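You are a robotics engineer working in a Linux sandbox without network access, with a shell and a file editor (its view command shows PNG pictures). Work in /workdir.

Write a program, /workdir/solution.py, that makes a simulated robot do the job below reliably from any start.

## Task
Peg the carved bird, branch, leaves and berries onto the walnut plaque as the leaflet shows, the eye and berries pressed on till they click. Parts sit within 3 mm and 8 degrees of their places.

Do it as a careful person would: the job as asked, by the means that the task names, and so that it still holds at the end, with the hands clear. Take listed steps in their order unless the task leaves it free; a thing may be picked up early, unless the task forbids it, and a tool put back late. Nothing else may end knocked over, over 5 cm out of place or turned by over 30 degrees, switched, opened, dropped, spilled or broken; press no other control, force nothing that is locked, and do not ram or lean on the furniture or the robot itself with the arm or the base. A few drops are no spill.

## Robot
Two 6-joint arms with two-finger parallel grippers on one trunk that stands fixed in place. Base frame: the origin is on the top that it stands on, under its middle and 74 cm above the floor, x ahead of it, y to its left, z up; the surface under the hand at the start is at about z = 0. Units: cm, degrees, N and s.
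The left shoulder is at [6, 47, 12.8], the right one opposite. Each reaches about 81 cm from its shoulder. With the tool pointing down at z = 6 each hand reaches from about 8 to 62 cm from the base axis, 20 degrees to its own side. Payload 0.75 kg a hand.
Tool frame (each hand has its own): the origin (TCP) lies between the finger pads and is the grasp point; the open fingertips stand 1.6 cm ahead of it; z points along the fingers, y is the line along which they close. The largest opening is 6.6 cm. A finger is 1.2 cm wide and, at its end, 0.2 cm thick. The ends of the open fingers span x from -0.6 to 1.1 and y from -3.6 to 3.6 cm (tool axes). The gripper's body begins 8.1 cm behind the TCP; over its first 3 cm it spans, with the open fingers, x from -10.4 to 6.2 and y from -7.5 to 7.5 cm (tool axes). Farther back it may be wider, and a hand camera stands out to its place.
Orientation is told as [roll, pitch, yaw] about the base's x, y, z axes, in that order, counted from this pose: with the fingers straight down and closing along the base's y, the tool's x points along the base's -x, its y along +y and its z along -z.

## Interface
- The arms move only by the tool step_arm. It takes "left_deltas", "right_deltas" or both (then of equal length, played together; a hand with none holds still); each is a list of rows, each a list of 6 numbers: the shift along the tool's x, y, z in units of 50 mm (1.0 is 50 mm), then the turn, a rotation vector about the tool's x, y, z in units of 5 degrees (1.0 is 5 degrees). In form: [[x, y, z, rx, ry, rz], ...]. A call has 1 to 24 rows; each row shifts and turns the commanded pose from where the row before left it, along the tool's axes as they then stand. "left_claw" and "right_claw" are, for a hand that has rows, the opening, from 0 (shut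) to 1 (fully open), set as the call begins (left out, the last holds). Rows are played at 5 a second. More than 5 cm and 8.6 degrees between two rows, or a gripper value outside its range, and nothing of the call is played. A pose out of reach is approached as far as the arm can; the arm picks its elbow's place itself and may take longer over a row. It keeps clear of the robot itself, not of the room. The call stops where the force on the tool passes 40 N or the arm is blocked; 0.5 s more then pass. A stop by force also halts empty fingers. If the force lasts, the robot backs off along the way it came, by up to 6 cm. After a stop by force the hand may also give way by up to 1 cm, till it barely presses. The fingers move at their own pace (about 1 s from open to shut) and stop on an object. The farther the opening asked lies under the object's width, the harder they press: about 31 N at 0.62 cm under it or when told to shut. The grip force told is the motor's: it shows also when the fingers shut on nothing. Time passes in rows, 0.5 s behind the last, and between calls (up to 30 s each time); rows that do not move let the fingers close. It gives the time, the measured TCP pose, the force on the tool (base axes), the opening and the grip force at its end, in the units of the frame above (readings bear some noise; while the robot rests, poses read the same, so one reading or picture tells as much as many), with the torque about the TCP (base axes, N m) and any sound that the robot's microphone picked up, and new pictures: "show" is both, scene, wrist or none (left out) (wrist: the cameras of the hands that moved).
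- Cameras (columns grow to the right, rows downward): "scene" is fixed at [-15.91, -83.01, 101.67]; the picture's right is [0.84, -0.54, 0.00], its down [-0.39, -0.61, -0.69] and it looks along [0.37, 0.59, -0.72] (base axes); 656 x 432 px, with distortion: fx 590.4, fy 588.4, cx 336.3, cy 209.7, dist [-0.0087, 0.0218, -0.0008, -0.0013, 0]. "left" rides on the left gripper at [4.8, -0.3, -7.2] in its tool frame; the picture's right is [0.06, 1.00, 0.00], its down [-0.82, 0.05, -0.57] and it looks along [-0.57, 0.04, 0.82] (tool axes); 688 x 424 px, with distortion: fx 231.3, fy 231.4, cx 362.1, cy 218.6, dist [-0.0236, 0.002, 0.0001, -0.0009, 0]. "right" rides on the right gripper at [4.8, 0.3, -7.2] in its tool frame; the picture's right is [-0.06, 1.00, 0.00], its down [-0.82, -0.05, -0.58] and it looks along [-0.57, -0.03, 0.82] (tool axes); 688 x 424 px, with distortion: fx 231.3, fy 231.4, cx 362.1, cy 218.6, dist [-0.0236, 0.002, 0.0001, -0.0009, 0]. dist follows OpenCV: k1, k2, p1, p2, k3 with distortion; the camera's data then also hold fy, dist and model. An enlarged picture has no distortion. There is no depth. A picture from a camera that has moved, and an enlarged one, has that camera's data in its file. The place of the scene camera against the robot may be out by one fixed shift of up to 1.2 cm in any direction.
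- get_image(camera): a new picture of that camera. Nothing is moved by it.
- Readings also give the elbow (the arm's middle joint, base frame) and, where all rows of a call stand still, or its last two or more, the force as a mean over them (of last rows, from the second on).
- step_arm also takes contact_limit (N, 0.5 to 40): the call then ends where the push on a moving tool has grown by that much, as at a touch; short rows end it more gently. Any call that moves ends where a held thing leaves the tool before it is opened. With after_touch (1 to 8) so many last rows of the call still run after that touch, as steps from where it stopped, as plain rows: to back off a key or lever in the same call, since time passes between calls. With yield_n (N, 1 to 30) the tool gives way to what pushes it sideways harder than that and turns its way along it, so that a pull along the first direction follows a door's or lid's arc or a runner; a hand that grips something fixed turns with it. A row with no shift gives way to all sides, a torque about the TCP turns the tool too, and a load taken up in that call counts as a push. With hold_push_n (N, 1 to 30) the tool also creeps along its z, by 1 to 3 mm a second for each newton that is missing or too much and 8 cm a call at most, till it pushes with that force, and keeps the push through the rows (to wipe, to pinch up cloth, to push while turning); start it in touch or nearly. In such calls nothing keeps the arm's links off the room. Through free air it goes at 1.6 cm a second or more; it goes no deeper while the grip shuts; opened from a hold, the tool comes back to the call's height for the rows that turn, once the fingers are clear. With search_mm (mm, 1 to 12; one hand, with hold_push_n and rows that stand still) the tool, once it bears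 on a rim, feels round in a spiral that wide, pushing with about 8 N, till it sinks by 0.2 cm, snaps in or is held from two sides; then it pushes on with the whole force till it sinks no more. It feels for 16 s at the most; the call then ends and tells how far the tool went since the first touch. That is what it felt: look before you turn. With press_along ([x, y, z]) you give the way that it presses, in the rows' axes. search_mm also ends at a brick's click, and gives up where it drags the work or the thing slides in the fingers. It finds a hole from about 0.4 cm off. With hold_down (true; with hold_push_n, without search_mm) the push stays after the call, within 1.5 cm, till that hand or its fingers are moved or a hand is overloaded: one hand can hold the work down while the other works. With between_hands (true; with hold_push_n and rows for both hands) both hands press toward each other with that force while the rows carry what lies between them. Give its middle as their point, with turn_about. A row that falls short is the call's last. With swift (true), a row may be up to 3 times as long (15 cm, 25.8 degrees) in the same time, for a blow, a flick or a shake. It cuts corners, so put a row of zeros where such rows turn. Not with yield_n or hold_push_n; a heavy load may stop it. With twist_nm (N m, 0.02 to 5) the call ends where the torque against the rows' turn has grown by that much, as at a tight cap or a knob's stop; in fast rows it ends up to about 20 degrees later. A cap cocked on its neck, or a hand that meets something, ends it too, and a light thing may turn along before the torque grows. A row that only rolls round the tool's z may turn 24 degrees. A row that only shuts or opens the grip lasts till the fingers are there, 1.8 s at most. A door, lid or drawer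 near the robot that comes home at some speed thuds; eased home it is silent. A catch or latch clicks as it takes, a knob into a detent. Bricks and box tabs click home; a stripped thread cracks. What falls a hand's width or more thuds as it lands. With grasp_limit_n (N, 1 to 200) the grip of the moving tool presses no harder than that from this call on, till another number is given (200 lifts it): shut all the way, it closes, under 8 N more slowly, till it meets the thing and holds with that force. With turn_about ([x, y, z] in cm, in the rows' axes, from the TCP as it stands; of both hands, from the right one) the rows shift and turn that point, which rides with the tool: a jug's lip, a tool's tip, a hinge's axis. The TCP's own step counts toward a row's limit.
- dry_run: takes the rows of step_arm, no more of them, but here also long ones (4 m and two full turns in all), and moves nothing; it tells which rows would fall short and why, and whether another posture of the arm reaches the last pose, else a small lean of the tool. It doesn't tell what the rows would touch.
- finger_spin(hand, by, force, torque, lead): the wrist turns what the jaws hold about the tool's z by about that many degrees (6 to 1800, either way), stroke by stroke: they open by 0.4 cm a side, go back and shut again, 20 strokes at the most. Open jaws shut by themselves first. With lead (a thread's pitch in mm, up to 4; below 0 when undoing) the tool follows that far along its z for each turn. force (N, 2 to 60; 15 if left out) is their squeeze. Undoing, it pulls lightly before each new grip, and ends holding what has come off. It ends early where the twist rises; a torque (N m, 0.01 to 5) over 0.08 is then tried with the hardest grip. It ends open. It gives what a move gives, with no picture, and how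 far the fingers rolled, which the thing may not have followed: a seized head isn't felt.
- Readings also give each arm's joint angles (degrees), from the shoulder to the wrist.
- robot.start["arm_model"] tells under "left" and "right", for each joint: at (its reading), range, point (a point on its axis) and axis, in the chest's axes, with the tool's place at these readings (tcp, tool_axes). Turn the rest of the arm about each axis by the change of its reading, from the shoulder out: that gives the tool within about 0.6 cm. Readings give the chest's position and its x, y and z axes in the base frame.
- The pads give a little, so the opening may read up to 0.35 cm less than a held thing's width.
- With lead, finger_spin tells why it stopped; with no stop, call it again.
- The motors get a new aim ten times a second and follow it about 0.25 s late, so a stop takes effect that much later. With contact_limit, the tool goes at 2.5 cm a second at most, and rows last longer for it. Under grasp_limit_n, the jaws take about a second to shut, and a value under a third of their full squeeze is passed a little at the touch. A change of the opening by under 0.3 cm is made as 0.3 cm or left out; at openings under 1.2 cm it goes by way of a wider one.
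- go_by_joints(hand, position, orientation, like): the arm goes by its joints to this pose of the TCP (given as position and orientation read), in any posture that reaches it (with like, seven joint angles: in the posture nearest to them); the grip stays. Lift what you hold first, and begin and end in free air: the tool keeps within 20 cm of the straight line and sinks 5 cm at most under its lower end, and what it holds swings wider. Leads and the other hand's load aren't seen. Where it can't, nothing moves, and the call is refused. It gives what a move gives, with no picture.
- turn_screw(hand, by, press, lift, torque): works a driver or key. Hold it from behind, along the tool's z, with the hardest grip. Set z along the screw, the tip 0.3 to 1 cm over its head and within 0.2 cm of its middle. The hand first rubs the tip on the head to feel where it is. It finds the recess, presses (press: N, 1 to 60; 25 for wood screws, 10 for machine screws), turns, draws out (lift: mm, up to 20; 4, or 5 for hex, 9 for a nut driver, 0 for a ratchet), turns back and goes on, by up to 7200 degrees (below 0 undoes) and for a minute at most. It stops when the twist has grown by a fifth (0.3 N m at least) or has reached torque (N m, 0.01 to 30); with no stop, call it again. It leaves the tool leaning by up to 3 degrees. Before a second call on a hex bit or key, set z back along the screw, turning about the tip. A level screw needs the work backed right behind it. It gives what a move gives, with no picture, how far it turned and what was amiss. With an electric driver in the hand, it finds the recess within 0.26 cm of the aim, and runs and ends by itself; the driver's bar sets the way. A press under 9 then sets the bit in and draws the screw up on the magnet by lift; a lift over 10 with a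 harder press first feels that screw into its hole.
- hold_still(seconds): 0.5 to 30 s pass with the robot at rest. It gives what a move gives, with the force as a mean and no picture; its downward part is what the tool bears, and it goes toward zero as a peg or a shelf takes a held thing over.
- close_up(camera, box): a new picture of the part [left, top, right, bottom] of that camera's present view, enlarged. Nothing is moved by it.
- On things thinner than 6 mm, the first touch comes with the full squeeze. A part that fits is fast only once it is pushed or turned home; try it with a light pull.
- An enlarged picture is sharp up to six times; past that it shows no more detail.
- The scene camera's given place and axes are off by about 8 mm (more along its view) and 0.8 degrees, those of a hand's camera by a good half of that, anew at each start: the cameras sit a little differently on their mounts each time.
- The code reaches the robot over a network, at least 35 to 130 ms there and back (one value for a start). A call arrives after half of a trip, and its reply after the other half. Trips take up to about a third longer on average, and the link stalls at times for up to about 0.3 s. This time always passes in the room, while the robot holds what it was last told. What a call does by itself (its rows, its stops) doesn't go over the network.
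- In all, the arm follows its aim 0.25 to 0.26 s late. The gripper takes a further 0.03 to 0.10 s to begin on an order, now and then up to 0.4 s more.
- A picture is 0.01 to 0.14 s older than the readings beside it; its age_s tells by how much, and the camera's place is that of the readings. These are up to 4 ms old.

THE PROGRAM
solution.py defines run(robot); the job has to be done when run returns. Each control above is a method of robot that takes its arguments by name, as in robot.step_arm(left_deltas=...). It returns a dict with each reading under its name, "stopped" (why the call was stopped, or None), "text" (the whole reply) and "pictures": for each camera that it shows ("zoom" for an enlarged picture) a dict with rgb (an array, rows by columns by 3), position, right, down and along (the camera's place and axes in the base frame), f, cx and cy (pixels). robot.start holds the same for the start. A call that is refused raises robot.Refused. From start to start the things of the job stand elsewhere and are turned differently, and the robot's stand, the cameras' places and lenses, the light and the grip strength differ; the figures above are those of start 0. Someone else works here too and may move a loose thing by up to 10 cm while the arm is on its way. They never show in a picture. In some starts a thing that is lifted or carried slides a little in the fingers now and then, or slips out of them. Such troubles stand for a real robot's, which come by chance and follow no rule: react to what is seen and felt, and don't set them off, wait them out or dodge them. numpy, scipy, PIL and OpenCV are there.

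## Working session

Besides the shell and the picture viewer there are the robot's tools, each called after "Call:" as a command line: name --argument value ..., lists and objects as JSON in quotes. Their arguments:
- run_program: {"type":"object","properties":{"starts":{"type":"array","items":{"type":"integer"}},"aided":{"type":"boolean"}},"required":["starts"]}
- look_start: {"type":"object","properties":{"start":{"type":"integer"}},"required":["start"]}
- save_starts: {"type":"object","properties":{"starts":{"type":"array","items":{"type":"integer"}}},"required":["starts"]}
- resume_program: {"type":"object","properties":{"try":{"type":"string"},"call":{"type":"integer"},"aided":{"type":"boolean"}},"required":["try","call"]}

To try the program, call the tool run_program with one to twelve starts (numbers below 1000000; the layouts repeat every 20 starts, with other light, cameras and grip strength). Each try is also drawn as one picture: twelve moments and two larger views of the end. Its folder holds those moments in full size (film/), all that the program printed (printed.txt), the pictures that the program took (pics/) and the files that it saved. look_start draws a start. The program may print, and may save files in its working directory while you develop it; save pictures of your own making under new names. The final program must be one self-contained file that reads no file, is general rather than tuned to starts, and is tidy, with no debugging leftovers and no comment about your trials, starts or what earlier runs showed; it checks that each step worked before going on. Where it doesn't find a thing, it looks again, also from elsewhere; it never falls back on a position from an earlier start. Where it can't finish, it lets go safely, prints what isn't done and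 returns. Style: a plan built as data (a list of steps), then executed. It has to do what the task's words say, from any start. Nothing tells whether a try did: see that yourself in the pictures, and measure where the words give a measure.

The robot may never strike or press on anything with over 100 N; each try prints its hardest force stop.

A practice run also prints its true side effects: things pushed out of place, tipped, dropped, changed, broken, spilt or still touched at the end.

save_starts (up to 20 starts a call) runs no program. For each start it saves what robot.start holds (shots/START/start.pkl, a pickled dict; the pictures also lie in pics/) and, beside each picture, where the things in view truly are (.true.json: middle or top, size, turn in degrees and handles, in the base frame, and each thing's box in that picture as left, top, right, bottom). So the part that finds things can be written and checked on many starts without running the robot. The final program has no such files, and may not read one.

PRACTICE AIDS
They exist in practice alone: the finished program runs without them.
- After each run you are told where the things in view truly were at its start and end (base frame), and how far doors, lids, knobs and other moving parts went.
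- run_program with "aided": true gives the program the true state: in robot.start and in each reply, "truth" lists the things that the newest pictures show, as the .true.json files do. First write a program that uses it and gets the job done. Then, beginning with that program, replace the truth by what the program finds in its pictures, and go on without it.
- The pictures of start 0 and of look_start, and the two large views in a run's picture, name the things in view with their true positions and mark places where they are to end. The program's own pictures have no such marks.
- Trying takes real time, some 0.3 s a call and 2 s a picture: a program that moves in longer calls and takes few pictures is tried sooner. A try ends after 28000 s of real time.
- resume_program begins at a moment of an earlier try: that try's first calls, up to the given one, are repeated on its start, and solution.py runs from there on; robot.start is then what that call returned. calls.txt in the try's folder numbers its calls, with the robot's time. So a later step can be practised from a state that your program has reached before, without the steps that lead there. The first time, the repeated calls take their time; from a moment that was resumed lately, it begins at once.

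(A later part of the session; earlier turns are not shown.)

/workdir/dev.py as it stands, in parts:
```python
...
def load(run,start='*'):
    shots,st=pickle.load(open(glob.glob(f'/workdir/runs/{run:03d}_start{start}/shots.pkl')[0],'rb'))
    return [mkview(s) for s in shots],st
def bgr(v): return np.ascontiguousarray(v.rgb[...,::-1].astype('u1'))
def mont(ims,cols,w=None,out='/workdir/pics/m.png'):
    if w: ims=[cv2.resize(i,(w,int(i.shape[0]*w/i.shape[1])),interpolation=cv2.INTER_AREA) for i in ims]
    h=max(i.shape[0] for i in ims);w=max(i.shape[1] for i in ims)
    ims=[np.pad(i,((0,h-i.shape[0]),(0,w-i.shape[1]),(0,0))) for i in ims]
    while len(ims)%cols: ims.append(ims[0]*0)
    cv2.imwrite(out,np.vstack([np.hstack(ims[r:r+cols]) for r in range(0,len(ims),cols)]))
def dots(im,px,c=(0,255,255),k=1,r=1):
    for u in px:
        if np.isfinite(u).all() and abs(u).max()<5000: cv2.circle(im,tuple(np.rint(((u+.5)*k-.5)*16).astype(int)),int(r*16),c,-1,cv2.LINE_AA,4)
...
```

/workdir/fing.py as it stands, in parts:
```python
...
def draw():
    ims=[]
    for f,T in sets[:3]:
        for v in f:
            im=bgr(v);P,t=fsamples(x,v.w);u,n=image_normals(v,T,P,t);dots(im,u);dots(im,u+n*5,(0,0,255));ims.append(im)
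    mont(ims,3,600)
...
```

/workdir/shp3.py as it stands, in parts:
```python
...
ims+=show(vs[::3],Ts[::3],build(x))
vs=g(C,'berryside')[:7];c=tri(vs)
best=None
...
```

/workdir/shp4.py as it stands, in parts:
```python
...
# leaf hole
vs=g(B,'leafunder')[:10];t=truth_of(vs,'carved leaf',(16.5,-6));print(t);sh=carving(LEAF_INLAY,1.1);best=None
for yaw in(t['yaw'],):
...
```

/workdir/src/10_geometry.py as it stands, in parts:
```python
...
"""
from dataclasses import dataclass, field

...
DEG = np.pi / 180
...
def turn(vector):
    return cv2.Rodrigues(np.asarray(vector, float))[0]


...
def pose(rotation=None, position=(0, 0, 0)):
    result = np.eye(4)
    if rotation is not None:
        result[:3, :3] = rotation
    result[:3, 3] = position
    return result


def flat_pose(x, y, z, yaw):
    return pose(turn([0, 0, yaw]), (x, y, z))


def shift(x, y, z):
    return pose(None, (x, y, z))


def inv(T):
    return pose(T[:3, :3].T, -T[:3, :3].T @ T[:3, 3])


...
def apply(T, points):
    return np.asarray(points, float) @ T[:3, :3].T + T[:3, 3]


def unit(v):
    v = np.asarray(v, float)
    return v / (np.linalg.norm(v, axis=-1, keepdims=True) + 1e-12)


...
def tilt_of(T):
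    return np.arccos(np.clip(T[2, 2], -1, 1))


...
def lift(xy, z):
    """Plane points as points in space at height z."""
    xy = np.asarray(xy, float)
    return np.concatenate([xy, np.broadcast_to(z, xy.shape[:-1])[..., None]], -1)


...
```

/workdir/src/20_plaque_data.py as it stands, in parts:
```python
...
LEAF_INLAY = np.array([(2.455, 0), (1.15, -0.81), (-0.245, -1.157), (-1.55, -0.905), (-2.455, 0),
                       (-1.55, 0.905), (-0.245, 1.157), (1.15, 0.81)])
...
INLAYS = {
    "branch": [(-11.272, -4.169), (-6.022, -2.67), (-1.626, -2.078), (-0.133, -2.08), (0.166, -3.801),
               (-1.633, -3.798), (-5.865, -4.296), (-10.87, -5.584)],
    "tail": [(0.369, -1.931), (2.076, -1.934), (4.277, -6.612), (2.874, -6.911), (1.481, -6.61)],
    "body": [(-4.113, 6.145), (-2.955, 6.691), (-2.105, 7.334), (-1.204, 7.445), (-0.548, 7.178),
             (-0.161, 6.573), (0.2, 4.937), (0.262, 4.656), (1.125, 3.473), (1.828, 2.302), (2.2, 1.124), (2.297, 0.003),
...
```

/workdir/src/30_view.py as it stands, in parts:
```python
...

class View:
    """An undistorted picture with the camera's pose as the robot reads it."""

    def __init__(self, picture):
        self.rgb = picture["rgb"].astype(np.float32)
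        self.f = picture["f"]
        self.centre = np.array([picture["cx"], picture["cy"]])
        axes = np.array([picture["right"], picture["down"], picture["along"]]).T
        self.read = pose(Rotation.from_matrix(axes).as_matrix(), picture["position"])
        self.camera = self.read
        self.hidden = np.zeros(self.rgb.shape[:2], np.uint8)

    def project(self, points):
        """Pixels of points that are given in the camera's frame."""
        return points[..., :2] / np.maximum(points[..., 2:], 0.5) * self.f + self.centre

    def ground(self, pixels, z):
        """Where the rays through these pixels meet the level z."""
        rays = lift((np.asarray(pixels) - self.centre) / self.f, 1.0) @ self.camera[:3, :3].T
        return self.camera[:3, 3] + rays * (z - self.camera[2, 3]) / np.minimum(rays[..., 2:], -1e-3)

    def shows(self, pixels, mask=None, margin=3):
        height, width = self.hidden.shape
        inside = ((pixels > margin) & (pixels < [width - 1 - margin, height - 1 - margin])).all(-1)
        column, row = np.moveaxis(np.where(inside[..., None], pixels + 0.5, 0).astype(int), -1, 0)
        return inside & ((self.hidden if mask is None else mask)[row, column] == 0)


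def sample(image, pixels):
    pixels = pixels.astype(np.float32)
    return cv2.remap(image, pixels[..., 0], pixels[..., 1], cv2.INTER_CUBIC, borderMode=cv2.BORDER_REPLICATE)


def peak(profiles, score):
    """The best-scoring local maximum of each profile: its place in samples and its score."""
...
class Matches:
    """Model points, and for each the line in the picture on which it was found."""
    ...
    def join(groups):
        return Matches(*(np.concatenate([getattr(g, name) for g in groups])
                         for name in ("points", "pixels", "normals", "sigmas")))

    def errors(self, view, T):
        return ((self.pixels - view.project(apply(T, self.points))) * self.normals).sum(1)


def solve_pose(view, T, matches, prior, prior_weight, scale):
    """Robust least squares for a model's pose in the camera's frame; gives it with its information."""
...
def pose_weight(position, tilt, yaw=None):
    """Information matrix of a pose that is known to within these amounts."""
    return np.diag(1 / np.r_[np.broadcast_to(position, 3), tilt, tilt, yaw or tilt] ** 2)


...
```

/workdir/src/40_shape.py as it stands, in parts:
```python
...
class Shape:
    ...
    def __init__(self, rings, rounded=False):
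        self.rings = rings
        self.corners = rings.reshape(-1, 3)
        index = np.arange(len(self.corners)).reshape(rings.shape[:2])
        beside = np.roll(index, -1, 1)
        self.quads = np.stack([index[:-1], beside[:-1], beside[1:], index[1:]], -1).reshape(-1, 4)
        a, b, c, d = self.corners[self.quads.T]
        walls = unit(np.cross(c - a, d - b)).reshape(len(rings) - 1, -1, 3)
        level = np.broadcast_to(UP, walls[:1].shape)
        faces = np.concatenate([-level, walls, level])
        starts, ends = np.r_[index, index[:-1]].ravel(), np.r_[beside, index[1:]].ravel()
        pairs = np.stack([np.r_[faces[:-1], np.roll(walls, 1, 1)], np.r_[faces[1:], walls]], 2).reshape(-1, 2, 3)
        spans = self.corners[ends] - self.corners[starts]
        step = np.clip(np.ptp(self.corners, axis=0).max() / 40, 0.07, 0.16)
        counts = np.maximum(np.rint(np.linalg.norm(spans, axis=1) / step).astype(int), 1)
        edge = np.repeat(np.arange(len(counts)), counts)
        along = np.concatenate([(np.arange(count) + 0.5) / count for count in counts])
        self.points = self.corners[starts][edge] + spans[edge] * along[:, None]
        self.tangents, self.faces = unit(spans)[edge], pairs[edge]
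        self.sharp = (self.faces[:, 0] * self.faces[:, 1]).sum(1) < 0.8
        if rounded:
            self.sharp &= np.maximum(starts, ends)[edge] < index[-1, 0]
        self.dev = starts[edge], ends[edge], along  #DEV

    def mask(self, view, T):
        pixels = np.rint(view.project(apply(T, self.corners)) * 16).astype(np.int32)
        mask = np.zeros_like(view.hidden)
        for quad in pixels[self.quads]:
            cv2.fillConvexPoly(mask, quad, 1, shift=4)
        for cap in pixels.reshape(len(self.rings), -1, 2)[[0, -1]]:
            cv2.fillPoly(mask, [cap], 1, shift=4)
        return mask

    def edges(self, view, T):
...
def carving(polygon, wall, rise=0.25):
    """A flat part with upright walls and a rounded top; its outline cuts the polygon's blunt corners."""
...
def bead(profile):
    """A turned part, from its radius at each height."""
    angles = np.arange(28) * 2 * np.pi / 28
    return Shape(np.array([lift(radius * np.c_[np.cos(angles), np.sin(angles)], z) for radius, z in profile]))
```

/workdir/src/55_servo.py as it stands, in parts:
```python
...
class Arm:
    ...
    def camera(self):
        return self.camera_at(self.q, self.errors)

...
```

View /workdir/pics/m.png

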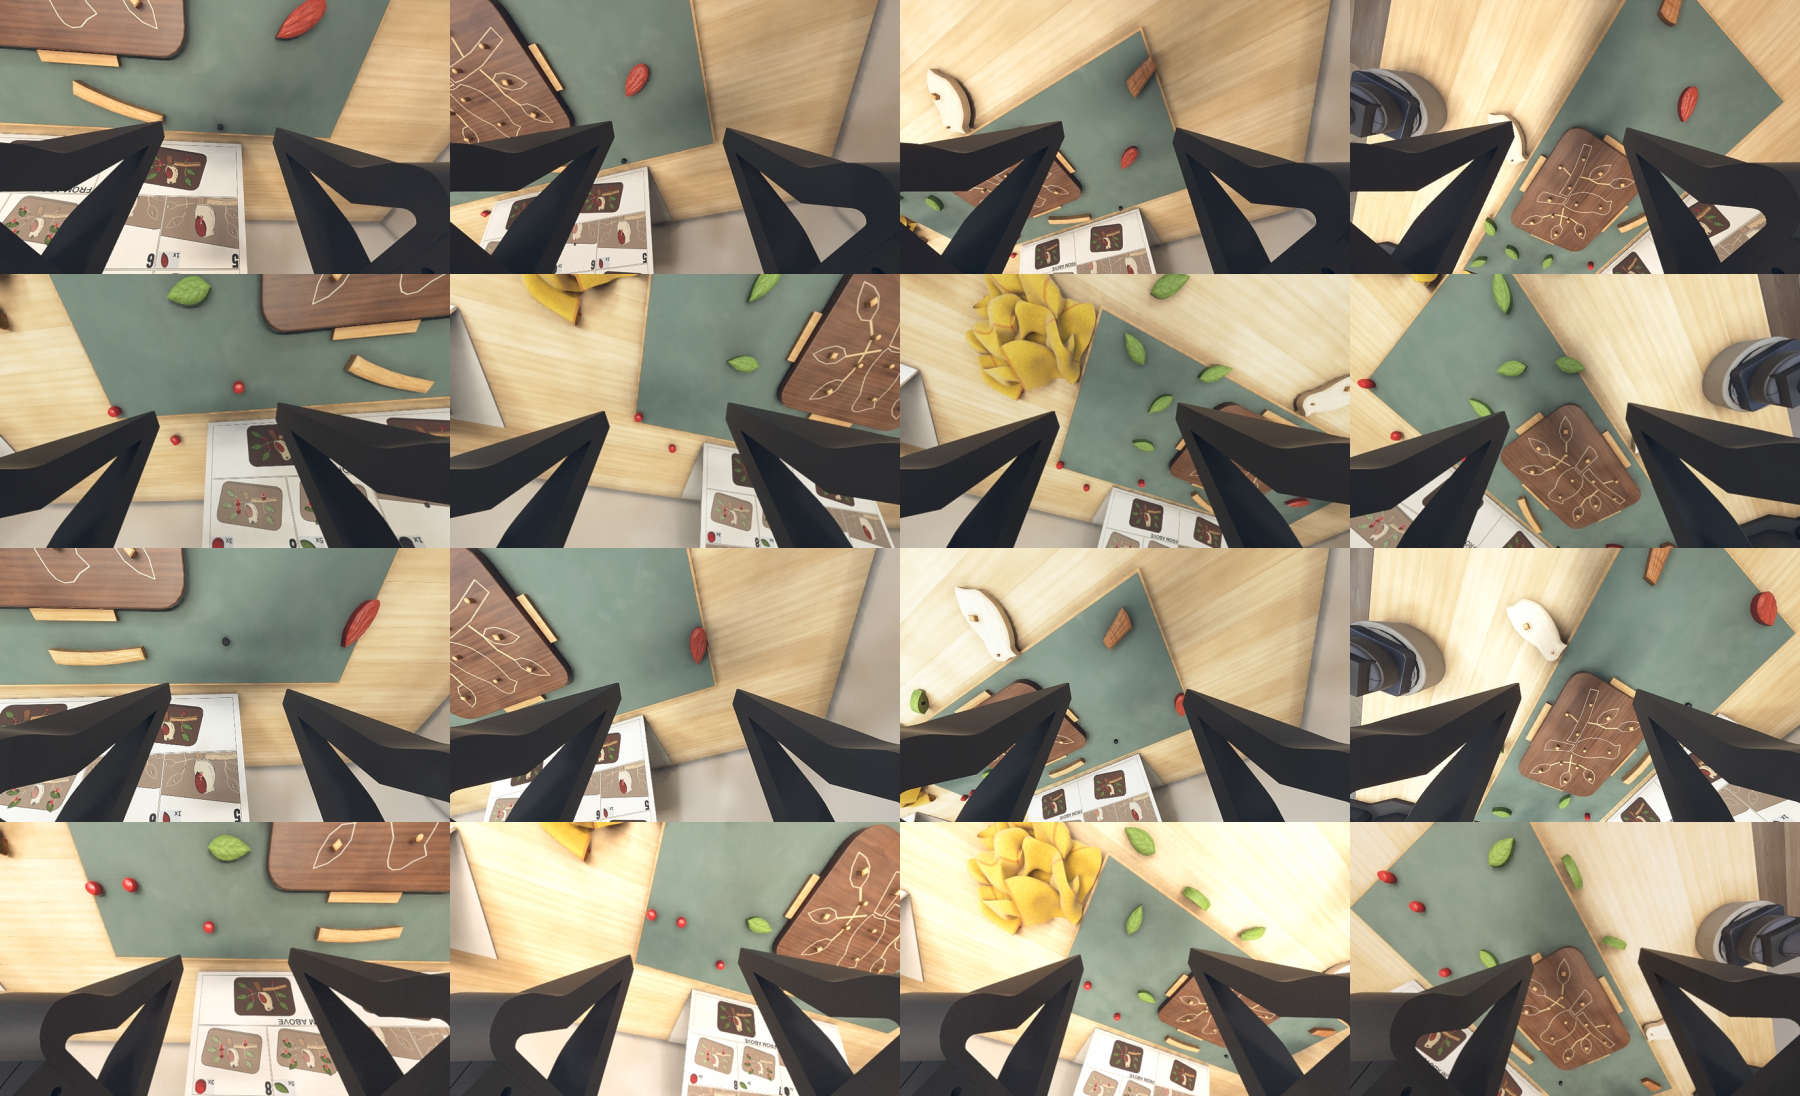

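```bash
cd /workdir && python3 - <<'EOF'
import re
s=open('src/30_view.py').read()
s=s.replace('''        self.rgb = picture["rgb"].astype(np.float32)
''','''        self.rgb = picture["rgb"].astype(np.float32)
        red, green, blue = np.moveaxis(np.log(self.rgb + 8), -1, 0)
        self.tones = np.dstack([red - green, green - blue, green])
        self.mat = MAT_TONE
''')
s=s.replace('''class View:
    """An undistorted picture with the camera's pose as the robot reads it."""
''','''# A tone is (log red/green, log green/blue, log green): shade changes only the last of the three.
MAT_TONE = np.array([-0.08, 0.11, 4.9])


class View:
    """An undistorted picture with the camera's pose as the robot reads it."""
''')
s=s.replace('''def sample(image, pixels):
    pixels = pixels.astype(np.float32)
''','''def sample(image, pixels):
    if not pixels.size:
        return np.zeros(pixels.shape[:-1] + image.shape[2:], np.float32)
    pixels = pixels.astype(np.float32)
''')
open('src/30_view.py','w').write(s)
s=open('src/40_shape.py').read()
s=s.replace('''    def mask(self, view, T):
        pixels = np.rint(view.project(apply(T, self.corners)) * 16).astype(np.int32)
        mask = np.zeros_like(view.hidden)
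        for quad in pixels[self.quads]:
            cv2.fillConvexPoly(mask, quad, 1, shift=4)
        for cap in pixels.reshape(len(self.rings), -1, 2)[[0, -1]]:
            cv2.fillPoly(mask, [cap], 1, shift=4)
        return mask
''','''    def draw(self, size, pixels):
        """The solid's silhouette, given the pixels of its corners."""
        pixels = np.rint(np.clip(pixels, -9000, 9000) * 16).astype(np.int32)
        mask = np.zeros(size, np.uint8)
        for quad in pixels[self.quads]:
            cv2.fillConvexPoly(mask, quad, 1, shift=4)
        for cap in pixels.reshape(len(self.rings), -1, 2)[[0, -1]]:
            cv2.fillPoly(mask, [cap], 1, shift=4)
        return mask

    def mask(self, view, T):
        return self.draw(view.hidden.shape, view.project(apply(T, self.corners)))
''')
s=s.replace('''        self.dev = starts[edge], ends[edge], along  #DEV
''','')
s=s.replace('''        self.corners = rings.reshape(-1, 3)
''','''        self.corners = rings.reshape(-1, 3)
        self.middle = (self.corners.min(0) + self.corners.max(0)) / 2
        self.size = np.ptp(self.corners, axis=0)
''').replace('np.clip(np.ptp(self.corners, axis=0).max() / 40','np.clip(self.size.max() / 40')
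open('src/40_shape.py','w').write(s)
EOF
cat > src/42_kinds.py <<'EOF'


@dataclass(eq=False)
class Kind:
    """A kind of part.  Its own frame has the origin under the grip point and x along the part's length."""
    name: str
    shape: Shape
    tone: tuple          # its tone less the mat's
    spread: tuple        # how much that varies
    holes: list          # x, y of the holes in its underside
    rolls: tuple = (0, 180, 90, -90)   # the ways it can lie, in degrees about x
    round: bool = False


def own(place, points):
    """Points of the plaque's plane in the frame of the part that has this place."""
    return apply(inv(place), lift(points, 0))[:, :2]


BODY_HEIGHT = 1.6
BRANCH_PLACE = flat_pose(-5.0, -3.36, 0, 7.2 * DEG)
TAIL_PLACE = flat_pose(2.1, -4.4, 0, -70.7 * DEG)
BODY_PLACE = flat_pose(-0.61, 1.59, 0, -68 * DEG)
WING_PLACE = flat_pose(0.2, -0.3, 0, -59.4 * DEG)
WING_OUTLINE = [(1.587, -3.099), (-0.101, -2.11), (-1.123, -0.677), (-1.518, 0.546), (-1.301, 1.736),
                (-0.388, 2.128), (0.613, 1.417), (1.511, -0.1), (1.802, -1.691)]

BRANCH = Kind("branch", carving(own(BRANCH_PLACE, INLAYS["branch"]), 1.23), (0.28, 0.24, 0.45), (0.11, 0.12, 0.35),
              own(BRANCH_PLACE, [(-8.658, -4.177), (-2.439, -3.029)]))
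TAIL = Kind("tail", carving(own(TAIL_PLACE, INLAYS["tail"]), 1.1), (0.49, 0.29, -0.2), (0.1, 0.13, 0.4),
            own(TAIL_PLACE, [(2.171, -4.789)]))
BODY = Kind("body", carving(own(BODY_PLACE, INLAYS["body"]), 1.23), (0.12, -0.02, 0.6), (0.09, 0.08, 0.35),
            own(BODY_PLACE, [(-1.811, 4.884), (0.179, 0.225)]), (0, 180))
WING = Kind("wing", carving(own(WING_PLACE, WING_OUTLINE), 1.0), (0.8, 0.07, -0.55), (0.22, 0.14, 0.6),
            own(WING_PLACE, [(0, 0)]))
LEAF = Kind("leaf", carving(LEAF_INLAY, 1.1), (-0.05, 0.48, 0.1), (0.1, 0.2, 0.6), [(-0.05, 0)])
EYE = Kind("eye", bead([(0.5, 0), (0.5, 0.75), (0.3, 1.0)]), (0.05, -0.15, -0.8), (0.13, 0.15, 0.4),
           [(0, 0)], (0, 90, 180), True)
BERRY = Kind("berry", bead([(0.7, 0), (0.8, 0.2), (0.8, 1.05), (0.6, 1.47), (0.25, 1.59)]), (0.95, -0.05, -0.55),
             (0.35, 0.14, 0.7), [(0, 0)], (0, 90), True)
KINDS = [BRANCH, TAIL, BODY, WING, LEAF, EYE, BERRY]
EOF
cat > src/44_track.py <<'EOF'


EDGE_GAIN = np.array([1.5, 1.2, 0.5], np.float32)


def likeness(tones, tone, spread):
    return np.exp(-0.5 * (((tones - tone) / spread) ** 2).sum(-1)).astype(np.float32)


def edge_field(layers, floor):
    """Each pixel's edge as a vector at twice its angle, of a length near one where the edge is clear."""
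    gx, gy = (np.atleast_3d(cv2.Sobel(layers, -1, *order, scale=1 / 8)) for order in ((1, 0), (0, 1)))
    xx, yy, xy = (gx * gx).sum(2), (gy * gy).sum(2), (gx * gy).sum(2)
    return np.dstack([xx - yy, 2 * xy]) / (xx + yy + floor ** 2)[..., None]


@lru_cache(maxsize=None)
def templates(kind, roll, scale):
    """For each yaw of a part that lies with this roll: its rotation, and its face and edges as seen from above."""
    half, fine, result = int((kind.shape.size.max() / 2 + 0.9) * scale), 4, []
    for yaw in range(0, 360, 360 if kind.round and roll != 90 else 30 if kind.round else 6 if half > 4 * scale else 10):
        rotation = turn([0, 0, yaw * DEG]) @ turn([roll * DEG, 0, 0])
        corners = (kind.shape.corners - kind.shape.middle) @ rotation.T
        face = kind.shape.draw((fine * (2 * half + 1),) * 2, (corners[:, :2] * scale + half + 0.5) * fine - 0.5)
        face = cv2.resize(face.astype(np.float32), None, fx=1 / fine, fy=1 / fine, interpolation=cv2.INTER_AREA)
        edges, face = edge_field(face, 0.3), cv2.erode(face, np.ones((2, 2)))
        result.append((rotation, face / face.sum(), edges / np.linalg.norm(edges, axis=2).sum()))
    return result


class Overhead:
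    """A view redrawn as seen from straight above, on the level z."""

    def __init__(self, view, low, high, z, scale, allowed):
        self.view, self.scale = view, scale
        self.grid = lift(np.stack(np.meshgrid(*(np.arange(a, b, 1 / scale) for a, b in zip(low, high))), -1), z)
        X = apply(inv(view.camera), self.grid)
        pixels = view.project(X)
        self.seen = view.shows(pixels) & (X[..., 2] > 1) & allowed(self.grid)
        blur = max(0.7, 0.4 * view.f / (view.camera[2, 3] - z) / scale)
        self.tones = sample(cv2.GaussianBlur(view.tones, (0, 0), blur), pixels) - view.mat.astype(np.float32)
        self.edges = edge_field(self.tones * EDGE_GAIN, 0.02) * self.seen[..., None]

    def spot(self, kind, roll, count):
        """The best places for a part with this roll: score, middle and rotation of each."""
        like = np.sqrt(likeness(self.tones, kind.tone, kind.spread)) * self.seen
        options = templates(kind, roll, self.scale)
        half = len(options[0][1]) // 2
        like, edges = (cv2.copyMakeBorder(layer, *[half] * 4, cv2.BORDER_CONSTANT) for layer in (like, self.edges))
        scores = np.array([cv2.matchTemplate(like, face, cv2.TM_CCORR) * cv2.matchTemplate(edges, outline, cv2.TM_CCORR)
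                           for _, face, outline in options])
        best, found = scores.max(0), []
        for _ in range(count):
            row, column = np.unravel_index(best.argmax(), best.shape)
            found.append((best[row, column], self.grid[row, column], options[scores[:, row, column].argmax()][0]))
            cv2.circle(best, (int(column), int(row)), int(0.45 * kind.shape.size.max() * self.scale), -1, -1)
        return found


def match_edges(view, kind, T, reach):
    """Look for a part's edges within reach of where this pose puts them; also tells which samples are outline."""
    index, pixels, normals, outline = kind.shape.edges(view, T)
    reach = max(2.0, reach * view.f / np.linalg.norm(T[:3, 3]))
    step = max(0.5, reach / 12)
    offsets = np.arange(-reach - 5 * step, reach + 5.1 * step, step)
    line = pixels[:, None] + normals[:, None] * offsets[:, None]
    tones = sum(sample(view.tones, line + k * (1 + step) * normals[:, None, ::-1] * [1, -1]) for k in (-1, 0, 1)) / 3
    change = 10 * np.linalg.norm(gaussian_filter1d(tones, 2, axis=1, order=1) * EDGE_GAIN, axis=2)
    like = likeness(gaussian_filter1d(tones, 1, axis=1) - view.mat, kind.tone, np.multiply(kind.spread, (1.3, 1.3, 3)))
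    inner, outer = np.roll(like, 4, 1), np.roll(like, -4, 1)
    fitting = (0.15 + inner) * np.where(outline[:, None], 1.2 - np.minimum(outer / (inner + 0.05), 1), 0.2 + outer)
    score = np.minimum(change, 0.5 + 0.3 * change) * fitting * np.exp(-0.5 * (offsets / reach) ** 2)
    place, _ = peak(change, score * (abs(offsets) < reach + step))
    strength = change[np.arange(len(place)), np.rint(place).astype(int)]
    found = pixels + normals * (offsets[0] + step * place)[:, None]
    sigmas = np.where(outline, 1.0, 2.0) * np.clip(0.3 / (strength + 1e-6), 0.7, 2)
    good = (strength > 0.1) & view.shows(found)
    return Matches(kind.shape.points[index], found, normals, np.where(good, sigmas, np.inf)), outline


def fit_part(view, kind, T, weight, reaches):
    """Refine a part's pose in the camera's frame; gives it with a score from 0 to 1."""
    prior = T
    for reach in reaches:
        matches, _ = match_edges(view, kind, T, reach)
        T, _ = solve_pose(view, T, matches, prior, weight, max(1, 0.4 * reach * view.f / np.linalg.norm(T[:3, 3])))
    matches, outline = match_edges(view, kind, T, 0.06)
    tolerance = max(0.8, 0.015 * view.f / np.linalg.norm(T[:3, 3]))
    fits = np.isfinite(matches.sigmas) / (1 + (matches.errors(view, T) / tolerance) ** 4)
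    return T, fits[outline].sum() / max(outline.sum(), 25)


def hole_contrast(view, kind, T):
    """How much darker the part's holes look than the face around them, or None where they face away."""
    if unit(inv(T)[:3, 3] - kind.shape.middle)[2] > -0.3:
        return None
    circle = np.c_[np.cos(np.arange(8) * np.pi / 4), np.sin(np.arange(8) * np.pi / 4)]
    rim = min(0.62, 0.42 * kind.shape.size[1])
    inside, around = (sample(view.tones[..., 2], view.project(apply(T, lift(
        np.array(kind.holes)[:, None] + radius * circle, 0)))) for radius in (0.3 * rim, rim))
    return np.median(around) - np.median(inside)
EOF
sed -i 's/^from dataclasses import dataclass, field/from dataclasses import dataclass, field\nfrom functools import lru_cache/' src/10_geometry.py
cat >> dev.py <<'EOF'
NAMES={'carved branch':BRANCH,'carved tail':TAIL,'carved bird body':BODY,'carved wing':WING,'carved leaf':LEAF,'eye bead':EYE,'wooden berry':BERRY}
import json
def truths(st): return [t for t in json.load(open(f'/workdir/shots/{st%20}/pics/000_scene.true.json'))['things'] if t['name'] in NAMES]
def setmat(v):
    g=lift(np.stack(np.meshgrid(np.arange(21,52,.5),np.arange(-35,35,.5)),-1),1.2);X=apply(inv(v.camera),g);px=v.project(X)
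    t=sample(v.tones,px)[v.shows(px)&(X[...,2]>1)];t=t[(abs(t[:,0]+.08)<.08)&(abs(t[:,1]-.11)<.13)]
    if len(t)>30: v.mat=np.median(t,0)
def allowed(g):
    x,y=g[...,0],g[...,1];return ~((abs(x-32.7)<11)&(abs(y)<14.5))&~((x>53.5)&(abs(y+2)<24))&(np.hypot(x,y)>9)
EOF
cat > t.py <<'EOF'
from dev import *
for st in (0,1,2,7,9,13,16,34):
    vs,_=load(900,st);vs=[v for v in vs if v.tag=='survey'];tr=truths(st);best={};false={}
    t0=time.time()
    for v in vs:
        setmat(v);c=v.camera[:3,3]
        o=Overhead(v,np.maximum(c[:2]-25,[8,-48]),np.minimum(c[:2]+25,[62,48]),2.3,6,allowed)
        for k in KINDS:
            for roll in k.rolls[:3]:
                for sc,p,R in o.spot(k,roll,5):
                    d=[np.linalg.norm(p[:2]-t['centre'][:2]) if NAMES[t['name']] is k else 99 for t in tr];i=np.argmin(d)
                    if d[i]<2: best[i]=max(best.get(i,0),sc)
                    elif d[i]>4 and sc>false.get(k.name,(0,))[0]: false[k.name]=(sc,p[:2],roll)
    print(st,round(time.time()-t0),' '.join(f"{NAMES[t['name']].name}:{best.get(i,0):.2f}" for i,t in enumerate(tr)))
    print('    false',' '.join(f'{k}:{s:.2f}@{p[0]:.0f},{p[1]:.0f}r{r}' for k,(s,p,r) in false.items()))
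EOF
python3 t.py
```

```text
0 36 branch:0.86 body:0.73 tail:0.68 wing:0.91 leaf:0.87 leaf:0.91 leaf:0.40 leaf:0.90 leaf:0.87 eye:0.57 berry:0.80 berry:0.83 berry:0.80
    false branch:0.65@52,-3r90 tail:0.20@47,-2r90 body:0.29@17,-15r0 wing:0.25@31,39r0 leaf:0.10@49,34r90 eye:0.19@51,35r90 berry:0.44@44,23r90
1 35 branch:0.82 body:0.65 tail:0.66 wing:0.91 leaf:0.83 leaf:0.80 leaf:0.82 leaf:0.89 leaf:0.93 eye:0.66 berry:0.86 berry:0.82 berry:0.85
    false branch:0.71@52,-4r90 tail:0.19@49,2r90 body:0.33@17,13r0 wing:0.23@29,37r180 leaf:0.16@50,4r90 eye:0.17@50,35r90 berry:0.41@35,34r90
2 36 branch:0.67 body:0.49 tail:0.75 wing:0.87 leaf:0.82 leaf:0.89 leaf:0.39 leaf:0.87 leaf:0.82 eye:0.60 berry:0.80 berry:0.86 berry:0.82
    false branch:0.59@52,22r90 tail:0.35@49,16r90 body:0.32@17,-15r0 wing:0.24@25,30r180 leaf:0.12@50,15r90 eye:0.23@51,-16r90 berry:0.47@49,28r90
7 36 branch:0.71 body:0.16 tail:0.66 wing:0.91 leaf:0.53 leaf:0.93 leaf:0.88 leaf:0.88 leaf:0.87 eye:0.79 berry:0.85 berry:0.71 berry:0.75
    false branch:0.65@20,13r90 tail:0.23@48,4r90 body:0.25@17,-11r0 wing:0.28@25,33r180 leaf:0.12@50,5r90 berry:0.44@36,27r90 eye:0.26@27,35r90
9 35 branch:0.81 body:0.74 tail:0.50 wing:0.89 leaf:0.28 leaf:0.84 leaf:0.84 leaf:0.88 leaf:0.87 eye:0.70 berry:0.83 berry:0.82 berry:0.78
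    false branch:0.64@21,5r90 tail:0.40@32,-15r90 body:0.15@19,12r0 wing:0.19@19,32r0 leaf:0.11@37,-21r90 eye:0.16@52,34r90 berry:0.49@51,23r90
13 37 branch:0.87 body:0.53 tail:0.82 wing:0.90 leaf:0.91 leaf:0.00 leaf:0.84 leaf:0.91 leaf:0.87 eye:0.79 berry:0.76 berry:0.85 berry:0.81
    false branch:0.61@20,-14r90 tail:0.21@17,11r90 body:0.30@17,16r0 wing:0.20@21,30r180 leaf:0.10@49,-34r90 eye:0.25@21,28r90 berry:0.51@42,26r90
16 37 branch:0.86 body:0.55 tail:0.84 wing:0.88 leaf:0.90 leaf:0.82 leaf:0.59 leaf:0.85 leaf:0.90 eye:0.86 berry:0.86 berry:0.82
    false branch:0.60@52,-4r0 tail:0.18@18,17r90 body:0.30@17,-16r0 wing:0.22@25,30r180 leaf:0.10@49,34r90 eye:0.17@50,35r90 berry:0.86@42,-30r0
34 37 branch:0.84 body:0.41 tail:0.69 wing:0.89 leaf:0.87 leaf:0.82 leaf:0.83 leaf:0.74 leaf:0.88 eye:0.76 berry:0.74 berry:0.80 berry:0.64
    false branch:0.70@52,-3r90 tail:0.27@49,2r180 body:0.16@17,17r180 wing:0.29@25,33r180 leaf:0.13@50,4r0 berry:0.51@44,30r0 eye:0.22@28,35r90
```

```bash
cd /workdir && cat >> src/44_track.py <<'EOF'


def read_part(view, kind, near, span, floor, allowed):
    """Try each way in which a part can lie near this point; gives the best score and pose."""
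    low, high = (near[:2] + sign * (span + kind.shape.size.max() / 2 + 0.5) for sign in (-1, 1))
    overhead = Overhead(view, low, high, floor + 0.7 * kind.shape.size[2], 12 if kind.round else 6, allowed)
    guesses = []
    for roll in kind.rolls:
        for score, middle, rotation in overhead.spot(kind, roll, 1):
            eye, height = view.camera[:3, 3], np.ptp(kind.shape.corners @ rotation[2]) / 2
            middle = middle + (eye - middle) * (floor + height - middle[2]) / (eye[2] - middle[2])
            yaws = [0, 180] if not kind.round else [0, 60, 120, 180, 240, 300] if roll == 90 else [0]
            guesses += [(score, pose(turn([0, 0, yaw * DEG]) @ rotation, middle) @ shift(*-kind.shape.middle))
                        for yaw in yaws]
    results = []
    for score, guess in guesses:
        if score > 0.6 * max(score for score, _ in guesses):
            T, score = fit_part(view, kind, inv(view.camera) @ guess, pose_weight(0.3, 4 * DEG, 10 * DEG),
                                (0.5, 0.4, 0.3, 0.2, 0.12, 0.08))
            hole = hole_contrast(view, kind, T)
            results.append((score + (0 if hole is None else np.clip(hole - 0.25, -0.2, 0.2)), view.camera @ T))
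            if VERBOSE: print('   ',round(score,2),hole and round(hole,2),np.round(apply(view.camera@T,kind.shape.middle),2),round(tilt_of(view.camera@T)/DEG),round(np.arctan2(*(view.camera@T)[1::-1,0])/DEG))  #DEV
    return max(results, key=lambda result: result[0], default=(0, None))
EOF
cat > t.py <<'EOF'
from dev import *
VERBOSE=0
import dev;dev.VERBOSE=0
ims=[]
for run,st,tag,k,name in[(11,2,'branch',BRANCH,0),(11,2,'leaf',LEAF,0),(11,2,'leafunder',LEAF,0),(11,2,'berry',BERRY,0),(11,7,'berryside',BERRY,0),(12,6,'body',BODY,0),(12,6,'tail',TAIL,0),(12,6,'eye',EYE,0),(12,6,'wing',WING,0)]:
    vs,_=load(run,st);mat=[]
    for v in vs:
        if v.tag=='cal' and v.hand==[w for w in vs if w.tag==tag][0].hand: setmat(v);mat.append(v.mat)
    vs=[v for v in vs if v.tag==tag];out=[];t0=time.time()
    for v in vs[::2]:
        v.mat=np.median(mat,0);setmat(v)
        c=v.ground(np.array(v.rgb.shape[1::-1])/2,2)
        t=min([t for t in truths(st) if NAMES[t['name']] is k],key=lambda t:np.linalg.norm(c[:2]-t['centre'][:2]))
        sc,P=read_part(v,k,np.array(t['centre']),1,t['foot_top_z'][0],lambda g:True)
        out.append(f"{sc:.2f}/t{tilt_of(P)/DEG:.0f}/y{np.arctan2(*P[1::-1,2 if tag=='berryside' else 0])/DEG:.0f}/z{apply(P,k.shape.middle)[2]:.2f}")
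        if len(out)<5:
            im=bgr(v);ix,u,n,o=k.shape.edges(v,inv(v.camera)@P);dots(im,u[o],r=2);dots(im,u[~o],(255,255,0),r=2);ims.append(im)
    print(tag,t['tilt'],t['yaw'],t['centre'][2],round((time.time()-t0)/len(out),1),' '.join(out))
mont(ims,6,280)
EOF
python3 t.py
```

```text
branch 0 76.0 2.0 0.6 0.86/t0/y83/z1.86 0.68/t3/y82/z1.68 0.98/t2/y83/z1.75 0.99/t1/y83/z1.75 0.95/t1/y83/z1.99 0.93/t1/y83/z2.09
leaf 0 105.0 2.0 0.2 0.86/t1/y105/z1.97 0.76/t0/y104/z1.94 0.56/t6/y107/z1.61 0.89/t0/y104/z1.99 0.91/t1/y104/z1.97 0.99/t1/y104/z1.92 0.99/t1/y104/z2.03
leafunder 180 -72.0 0.8 0.2 0.69/t1/y-71/z0.89 1.10/t180/y-72/z0.68 1.15/t180/y-72/z0.73 0.97/t179/y-72/z0.73 1.20/t179/y-72/z0.67 1.10/t179/y-72/z0.78Traceback (most recent call last):
  File "/workdir/t.py", line 15, in <module>
    out.append(f"{sc:.2f}/t{tilt_of(P)/DEG:.0f}/y{np.arctan2(*P[1::-1,2 if tag=='berryside' else 0])/DEG:.0f}/z{apply(P,k.shape.middle)[2]:.2f}")
                            ~~~~~~~^^^
  File "/workdir/src/10_geometry.py", line 74, in tilt_of
    return np.arccos(np.clip(T[2, 2], -1, 1))
                             ~^^^^^^
TypeError: 'NoneType' object is not subscriptable
```

View /workdir/pics/m.png

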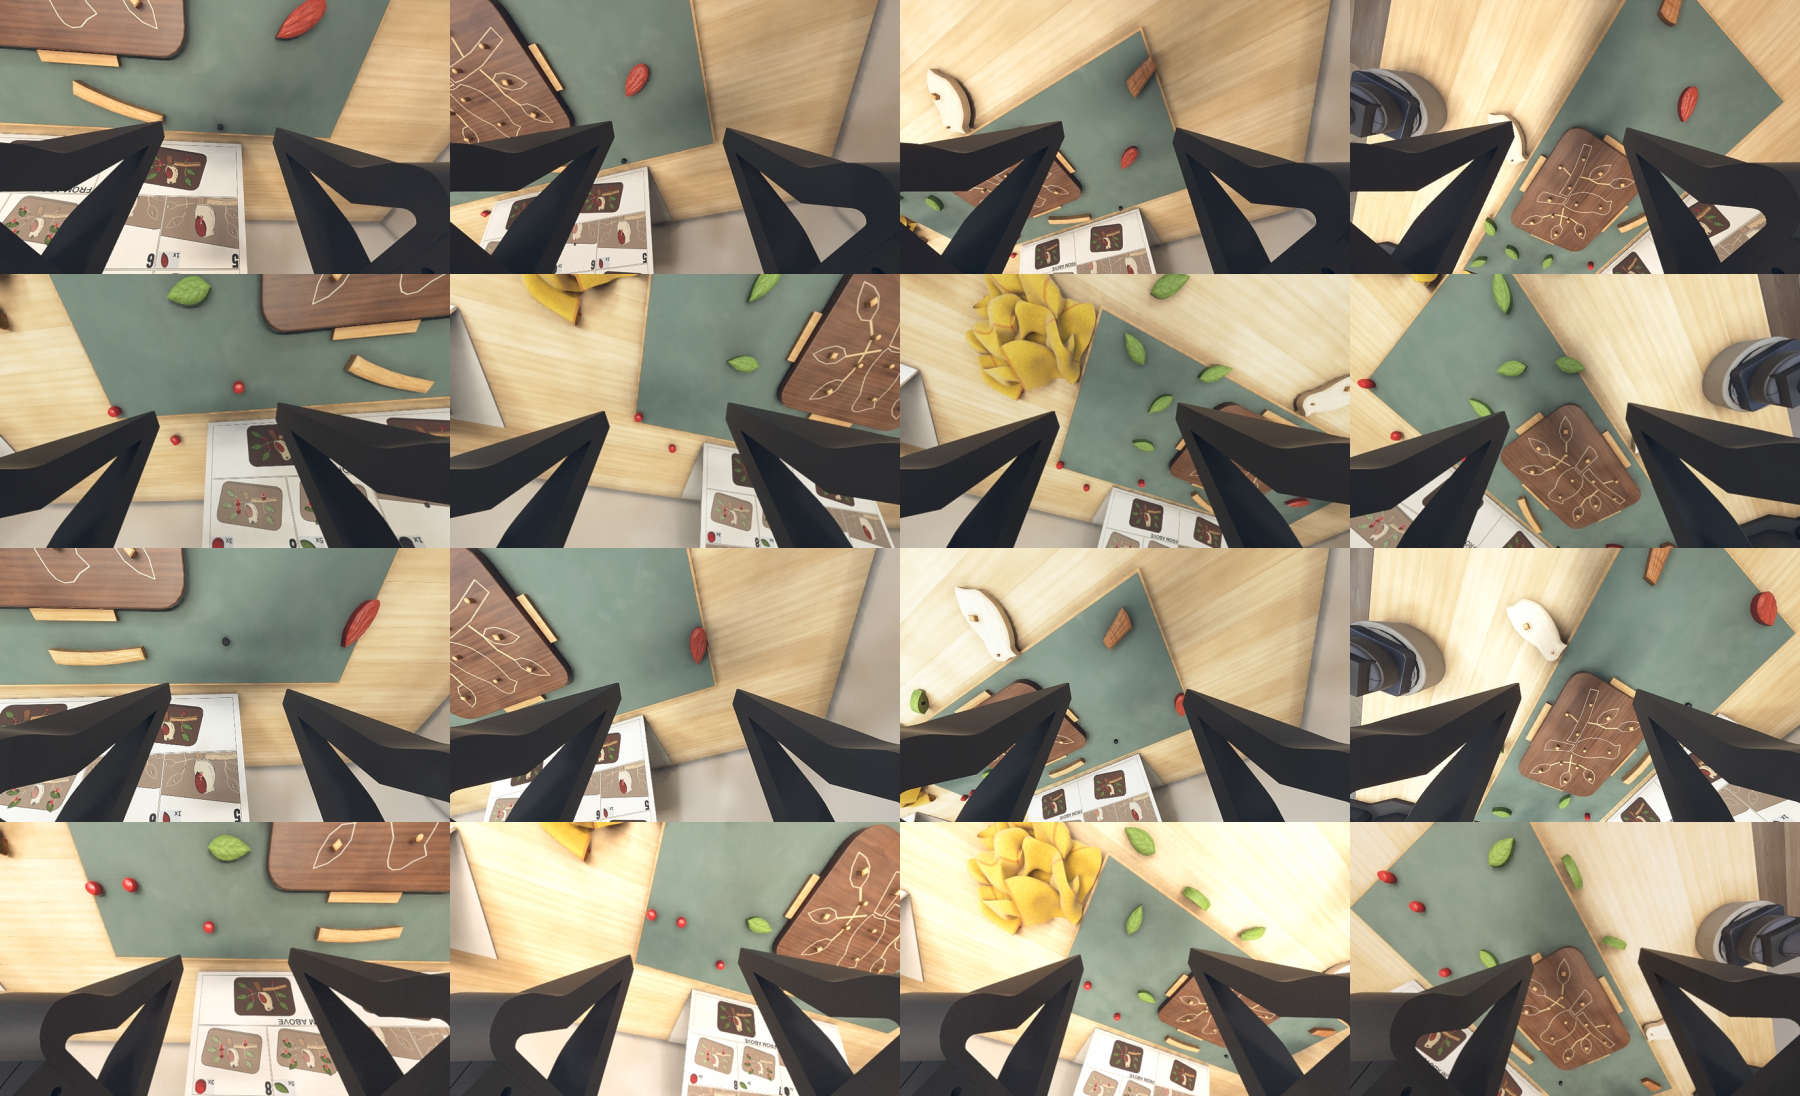

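```bash
cd /workdir && python3 - <<'EOF'
s=open('t.py').read()
s=s.replace("for t in truths(st) if NAMES[t['name']] is k]","for w in vs for t in w.s['truth'] if NAMES.get(t['name']) is k]").replace("        out.append(f","        if P is None: out.append('none');continue\n        out.append(f").replace("z{apply(P,k.shape.middle)[2]:.2f}","z{apply(P,k.shape.middle)[2]:.2f}/v{np.arccos(unit(v.camera[:3,3]-t['centre'])[2])/DEG:.0f}").replace("len(out)<5","len(out)in(2,4)")
open('t.py','w').write(s)
EOF
python3 t.py
```

```text
branch 0 76.0 2.0 0.6 0.86/t0/y83/z1.86/v50 0.68/t3/y82/z1.68/v50 0.98/t2/y83/z1.75/v22 0.99/t1/y83/z1.75/v22 0.95/t1/y83/z1.99/v4 0.93/t1/y83/z2.09/v5
leaf 0 105.0 2.0 0.2 0.86/t1/y105/z1.97/v48 0.76/t0/y104/z1.94/v47 0.56/t6/y107/z1.61/v20 0.89/t0/y104/z1.99/v20 0.91/t1/y104/z1.97/v20 0.99/t1/y104/z1.92/v5 0.99/t1/y104/z2.03/v5
leafunder 180 -72.0 0.8 0.2 0.69/t1/y-71/z0.89/v49 1.10/t180/y-72/z0.68/v47 1.15/t180/y-72/z0.73/v20 0.97/t179/y-72/z0.73/v21 1.20/t179/y-72/z0.67/v6 1.10/t179/y-72/z0.78/v15
berry 0 -164.0 2.0 0.1 none none 0.44/t2/y-17/z1.51/v66 0.76/t2/y3/z1.80/v62
berryside 90 -68.0 0.8 0.1 0.80/t90/y-158/z1.07/v49 0.46/t95/y-34/z-0.19/v50 0.69/t89/y-160/z0.75/v22 0.88/t89/y-158/z0.95/v23 0.87/t90/y-158/z0.96/v5 0.80/t90/y-159/z0.90/v5
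body 0 165.0 2.4 0.2 0.97/t1/y98/z2.01/v48 0.86/t1/y97/z1.92/v48 0.42/t12/y101/z1.51/v48 0.92/t0/y97/z1.95/v20 0.95/t0/y98/z1.95/v21 0.87/t1/y98/z2.01/v20 0.89/t2/y97/z1.92/v5 0.94/t2/y98/z2.03/v5 0.95/t1/y98/z1.97/v5
tail 0 177.0 2.0 0.2 0.63/t7/y107/z1.24/v49 0.53/t90/y116/z2.26/v48 0.86/t1/y107/z1.96/v20 0.89/t1/y107/z1.93/v20 0.87/t0/y107/z1.49/v20 0.86/t4/y107/z1.93/v5 0.96/t2/y107/z1.83/v5
eye 0 175.0 1.7 0.1 0.94/t0/y0/z1.53/v51 0.68/t16/y-1/z1.42/v21 0.88/t0/y-4/z1.61/v20 0.93/t6/y3/z1.55/v6
wing 0 -168.0 1.9 0.2 0.85/t0/y133/z1.77/v49 0.75/t0/y133/z1.76/v50 0.42/t12/y135/z1.34/v21 0.98/t1/y133/z1.78/v20 1.00/t0/y133/z1.84/v4 0.99/t1/y133/z1.83/v5 1.00/t0/y133/z1.82/v5
```

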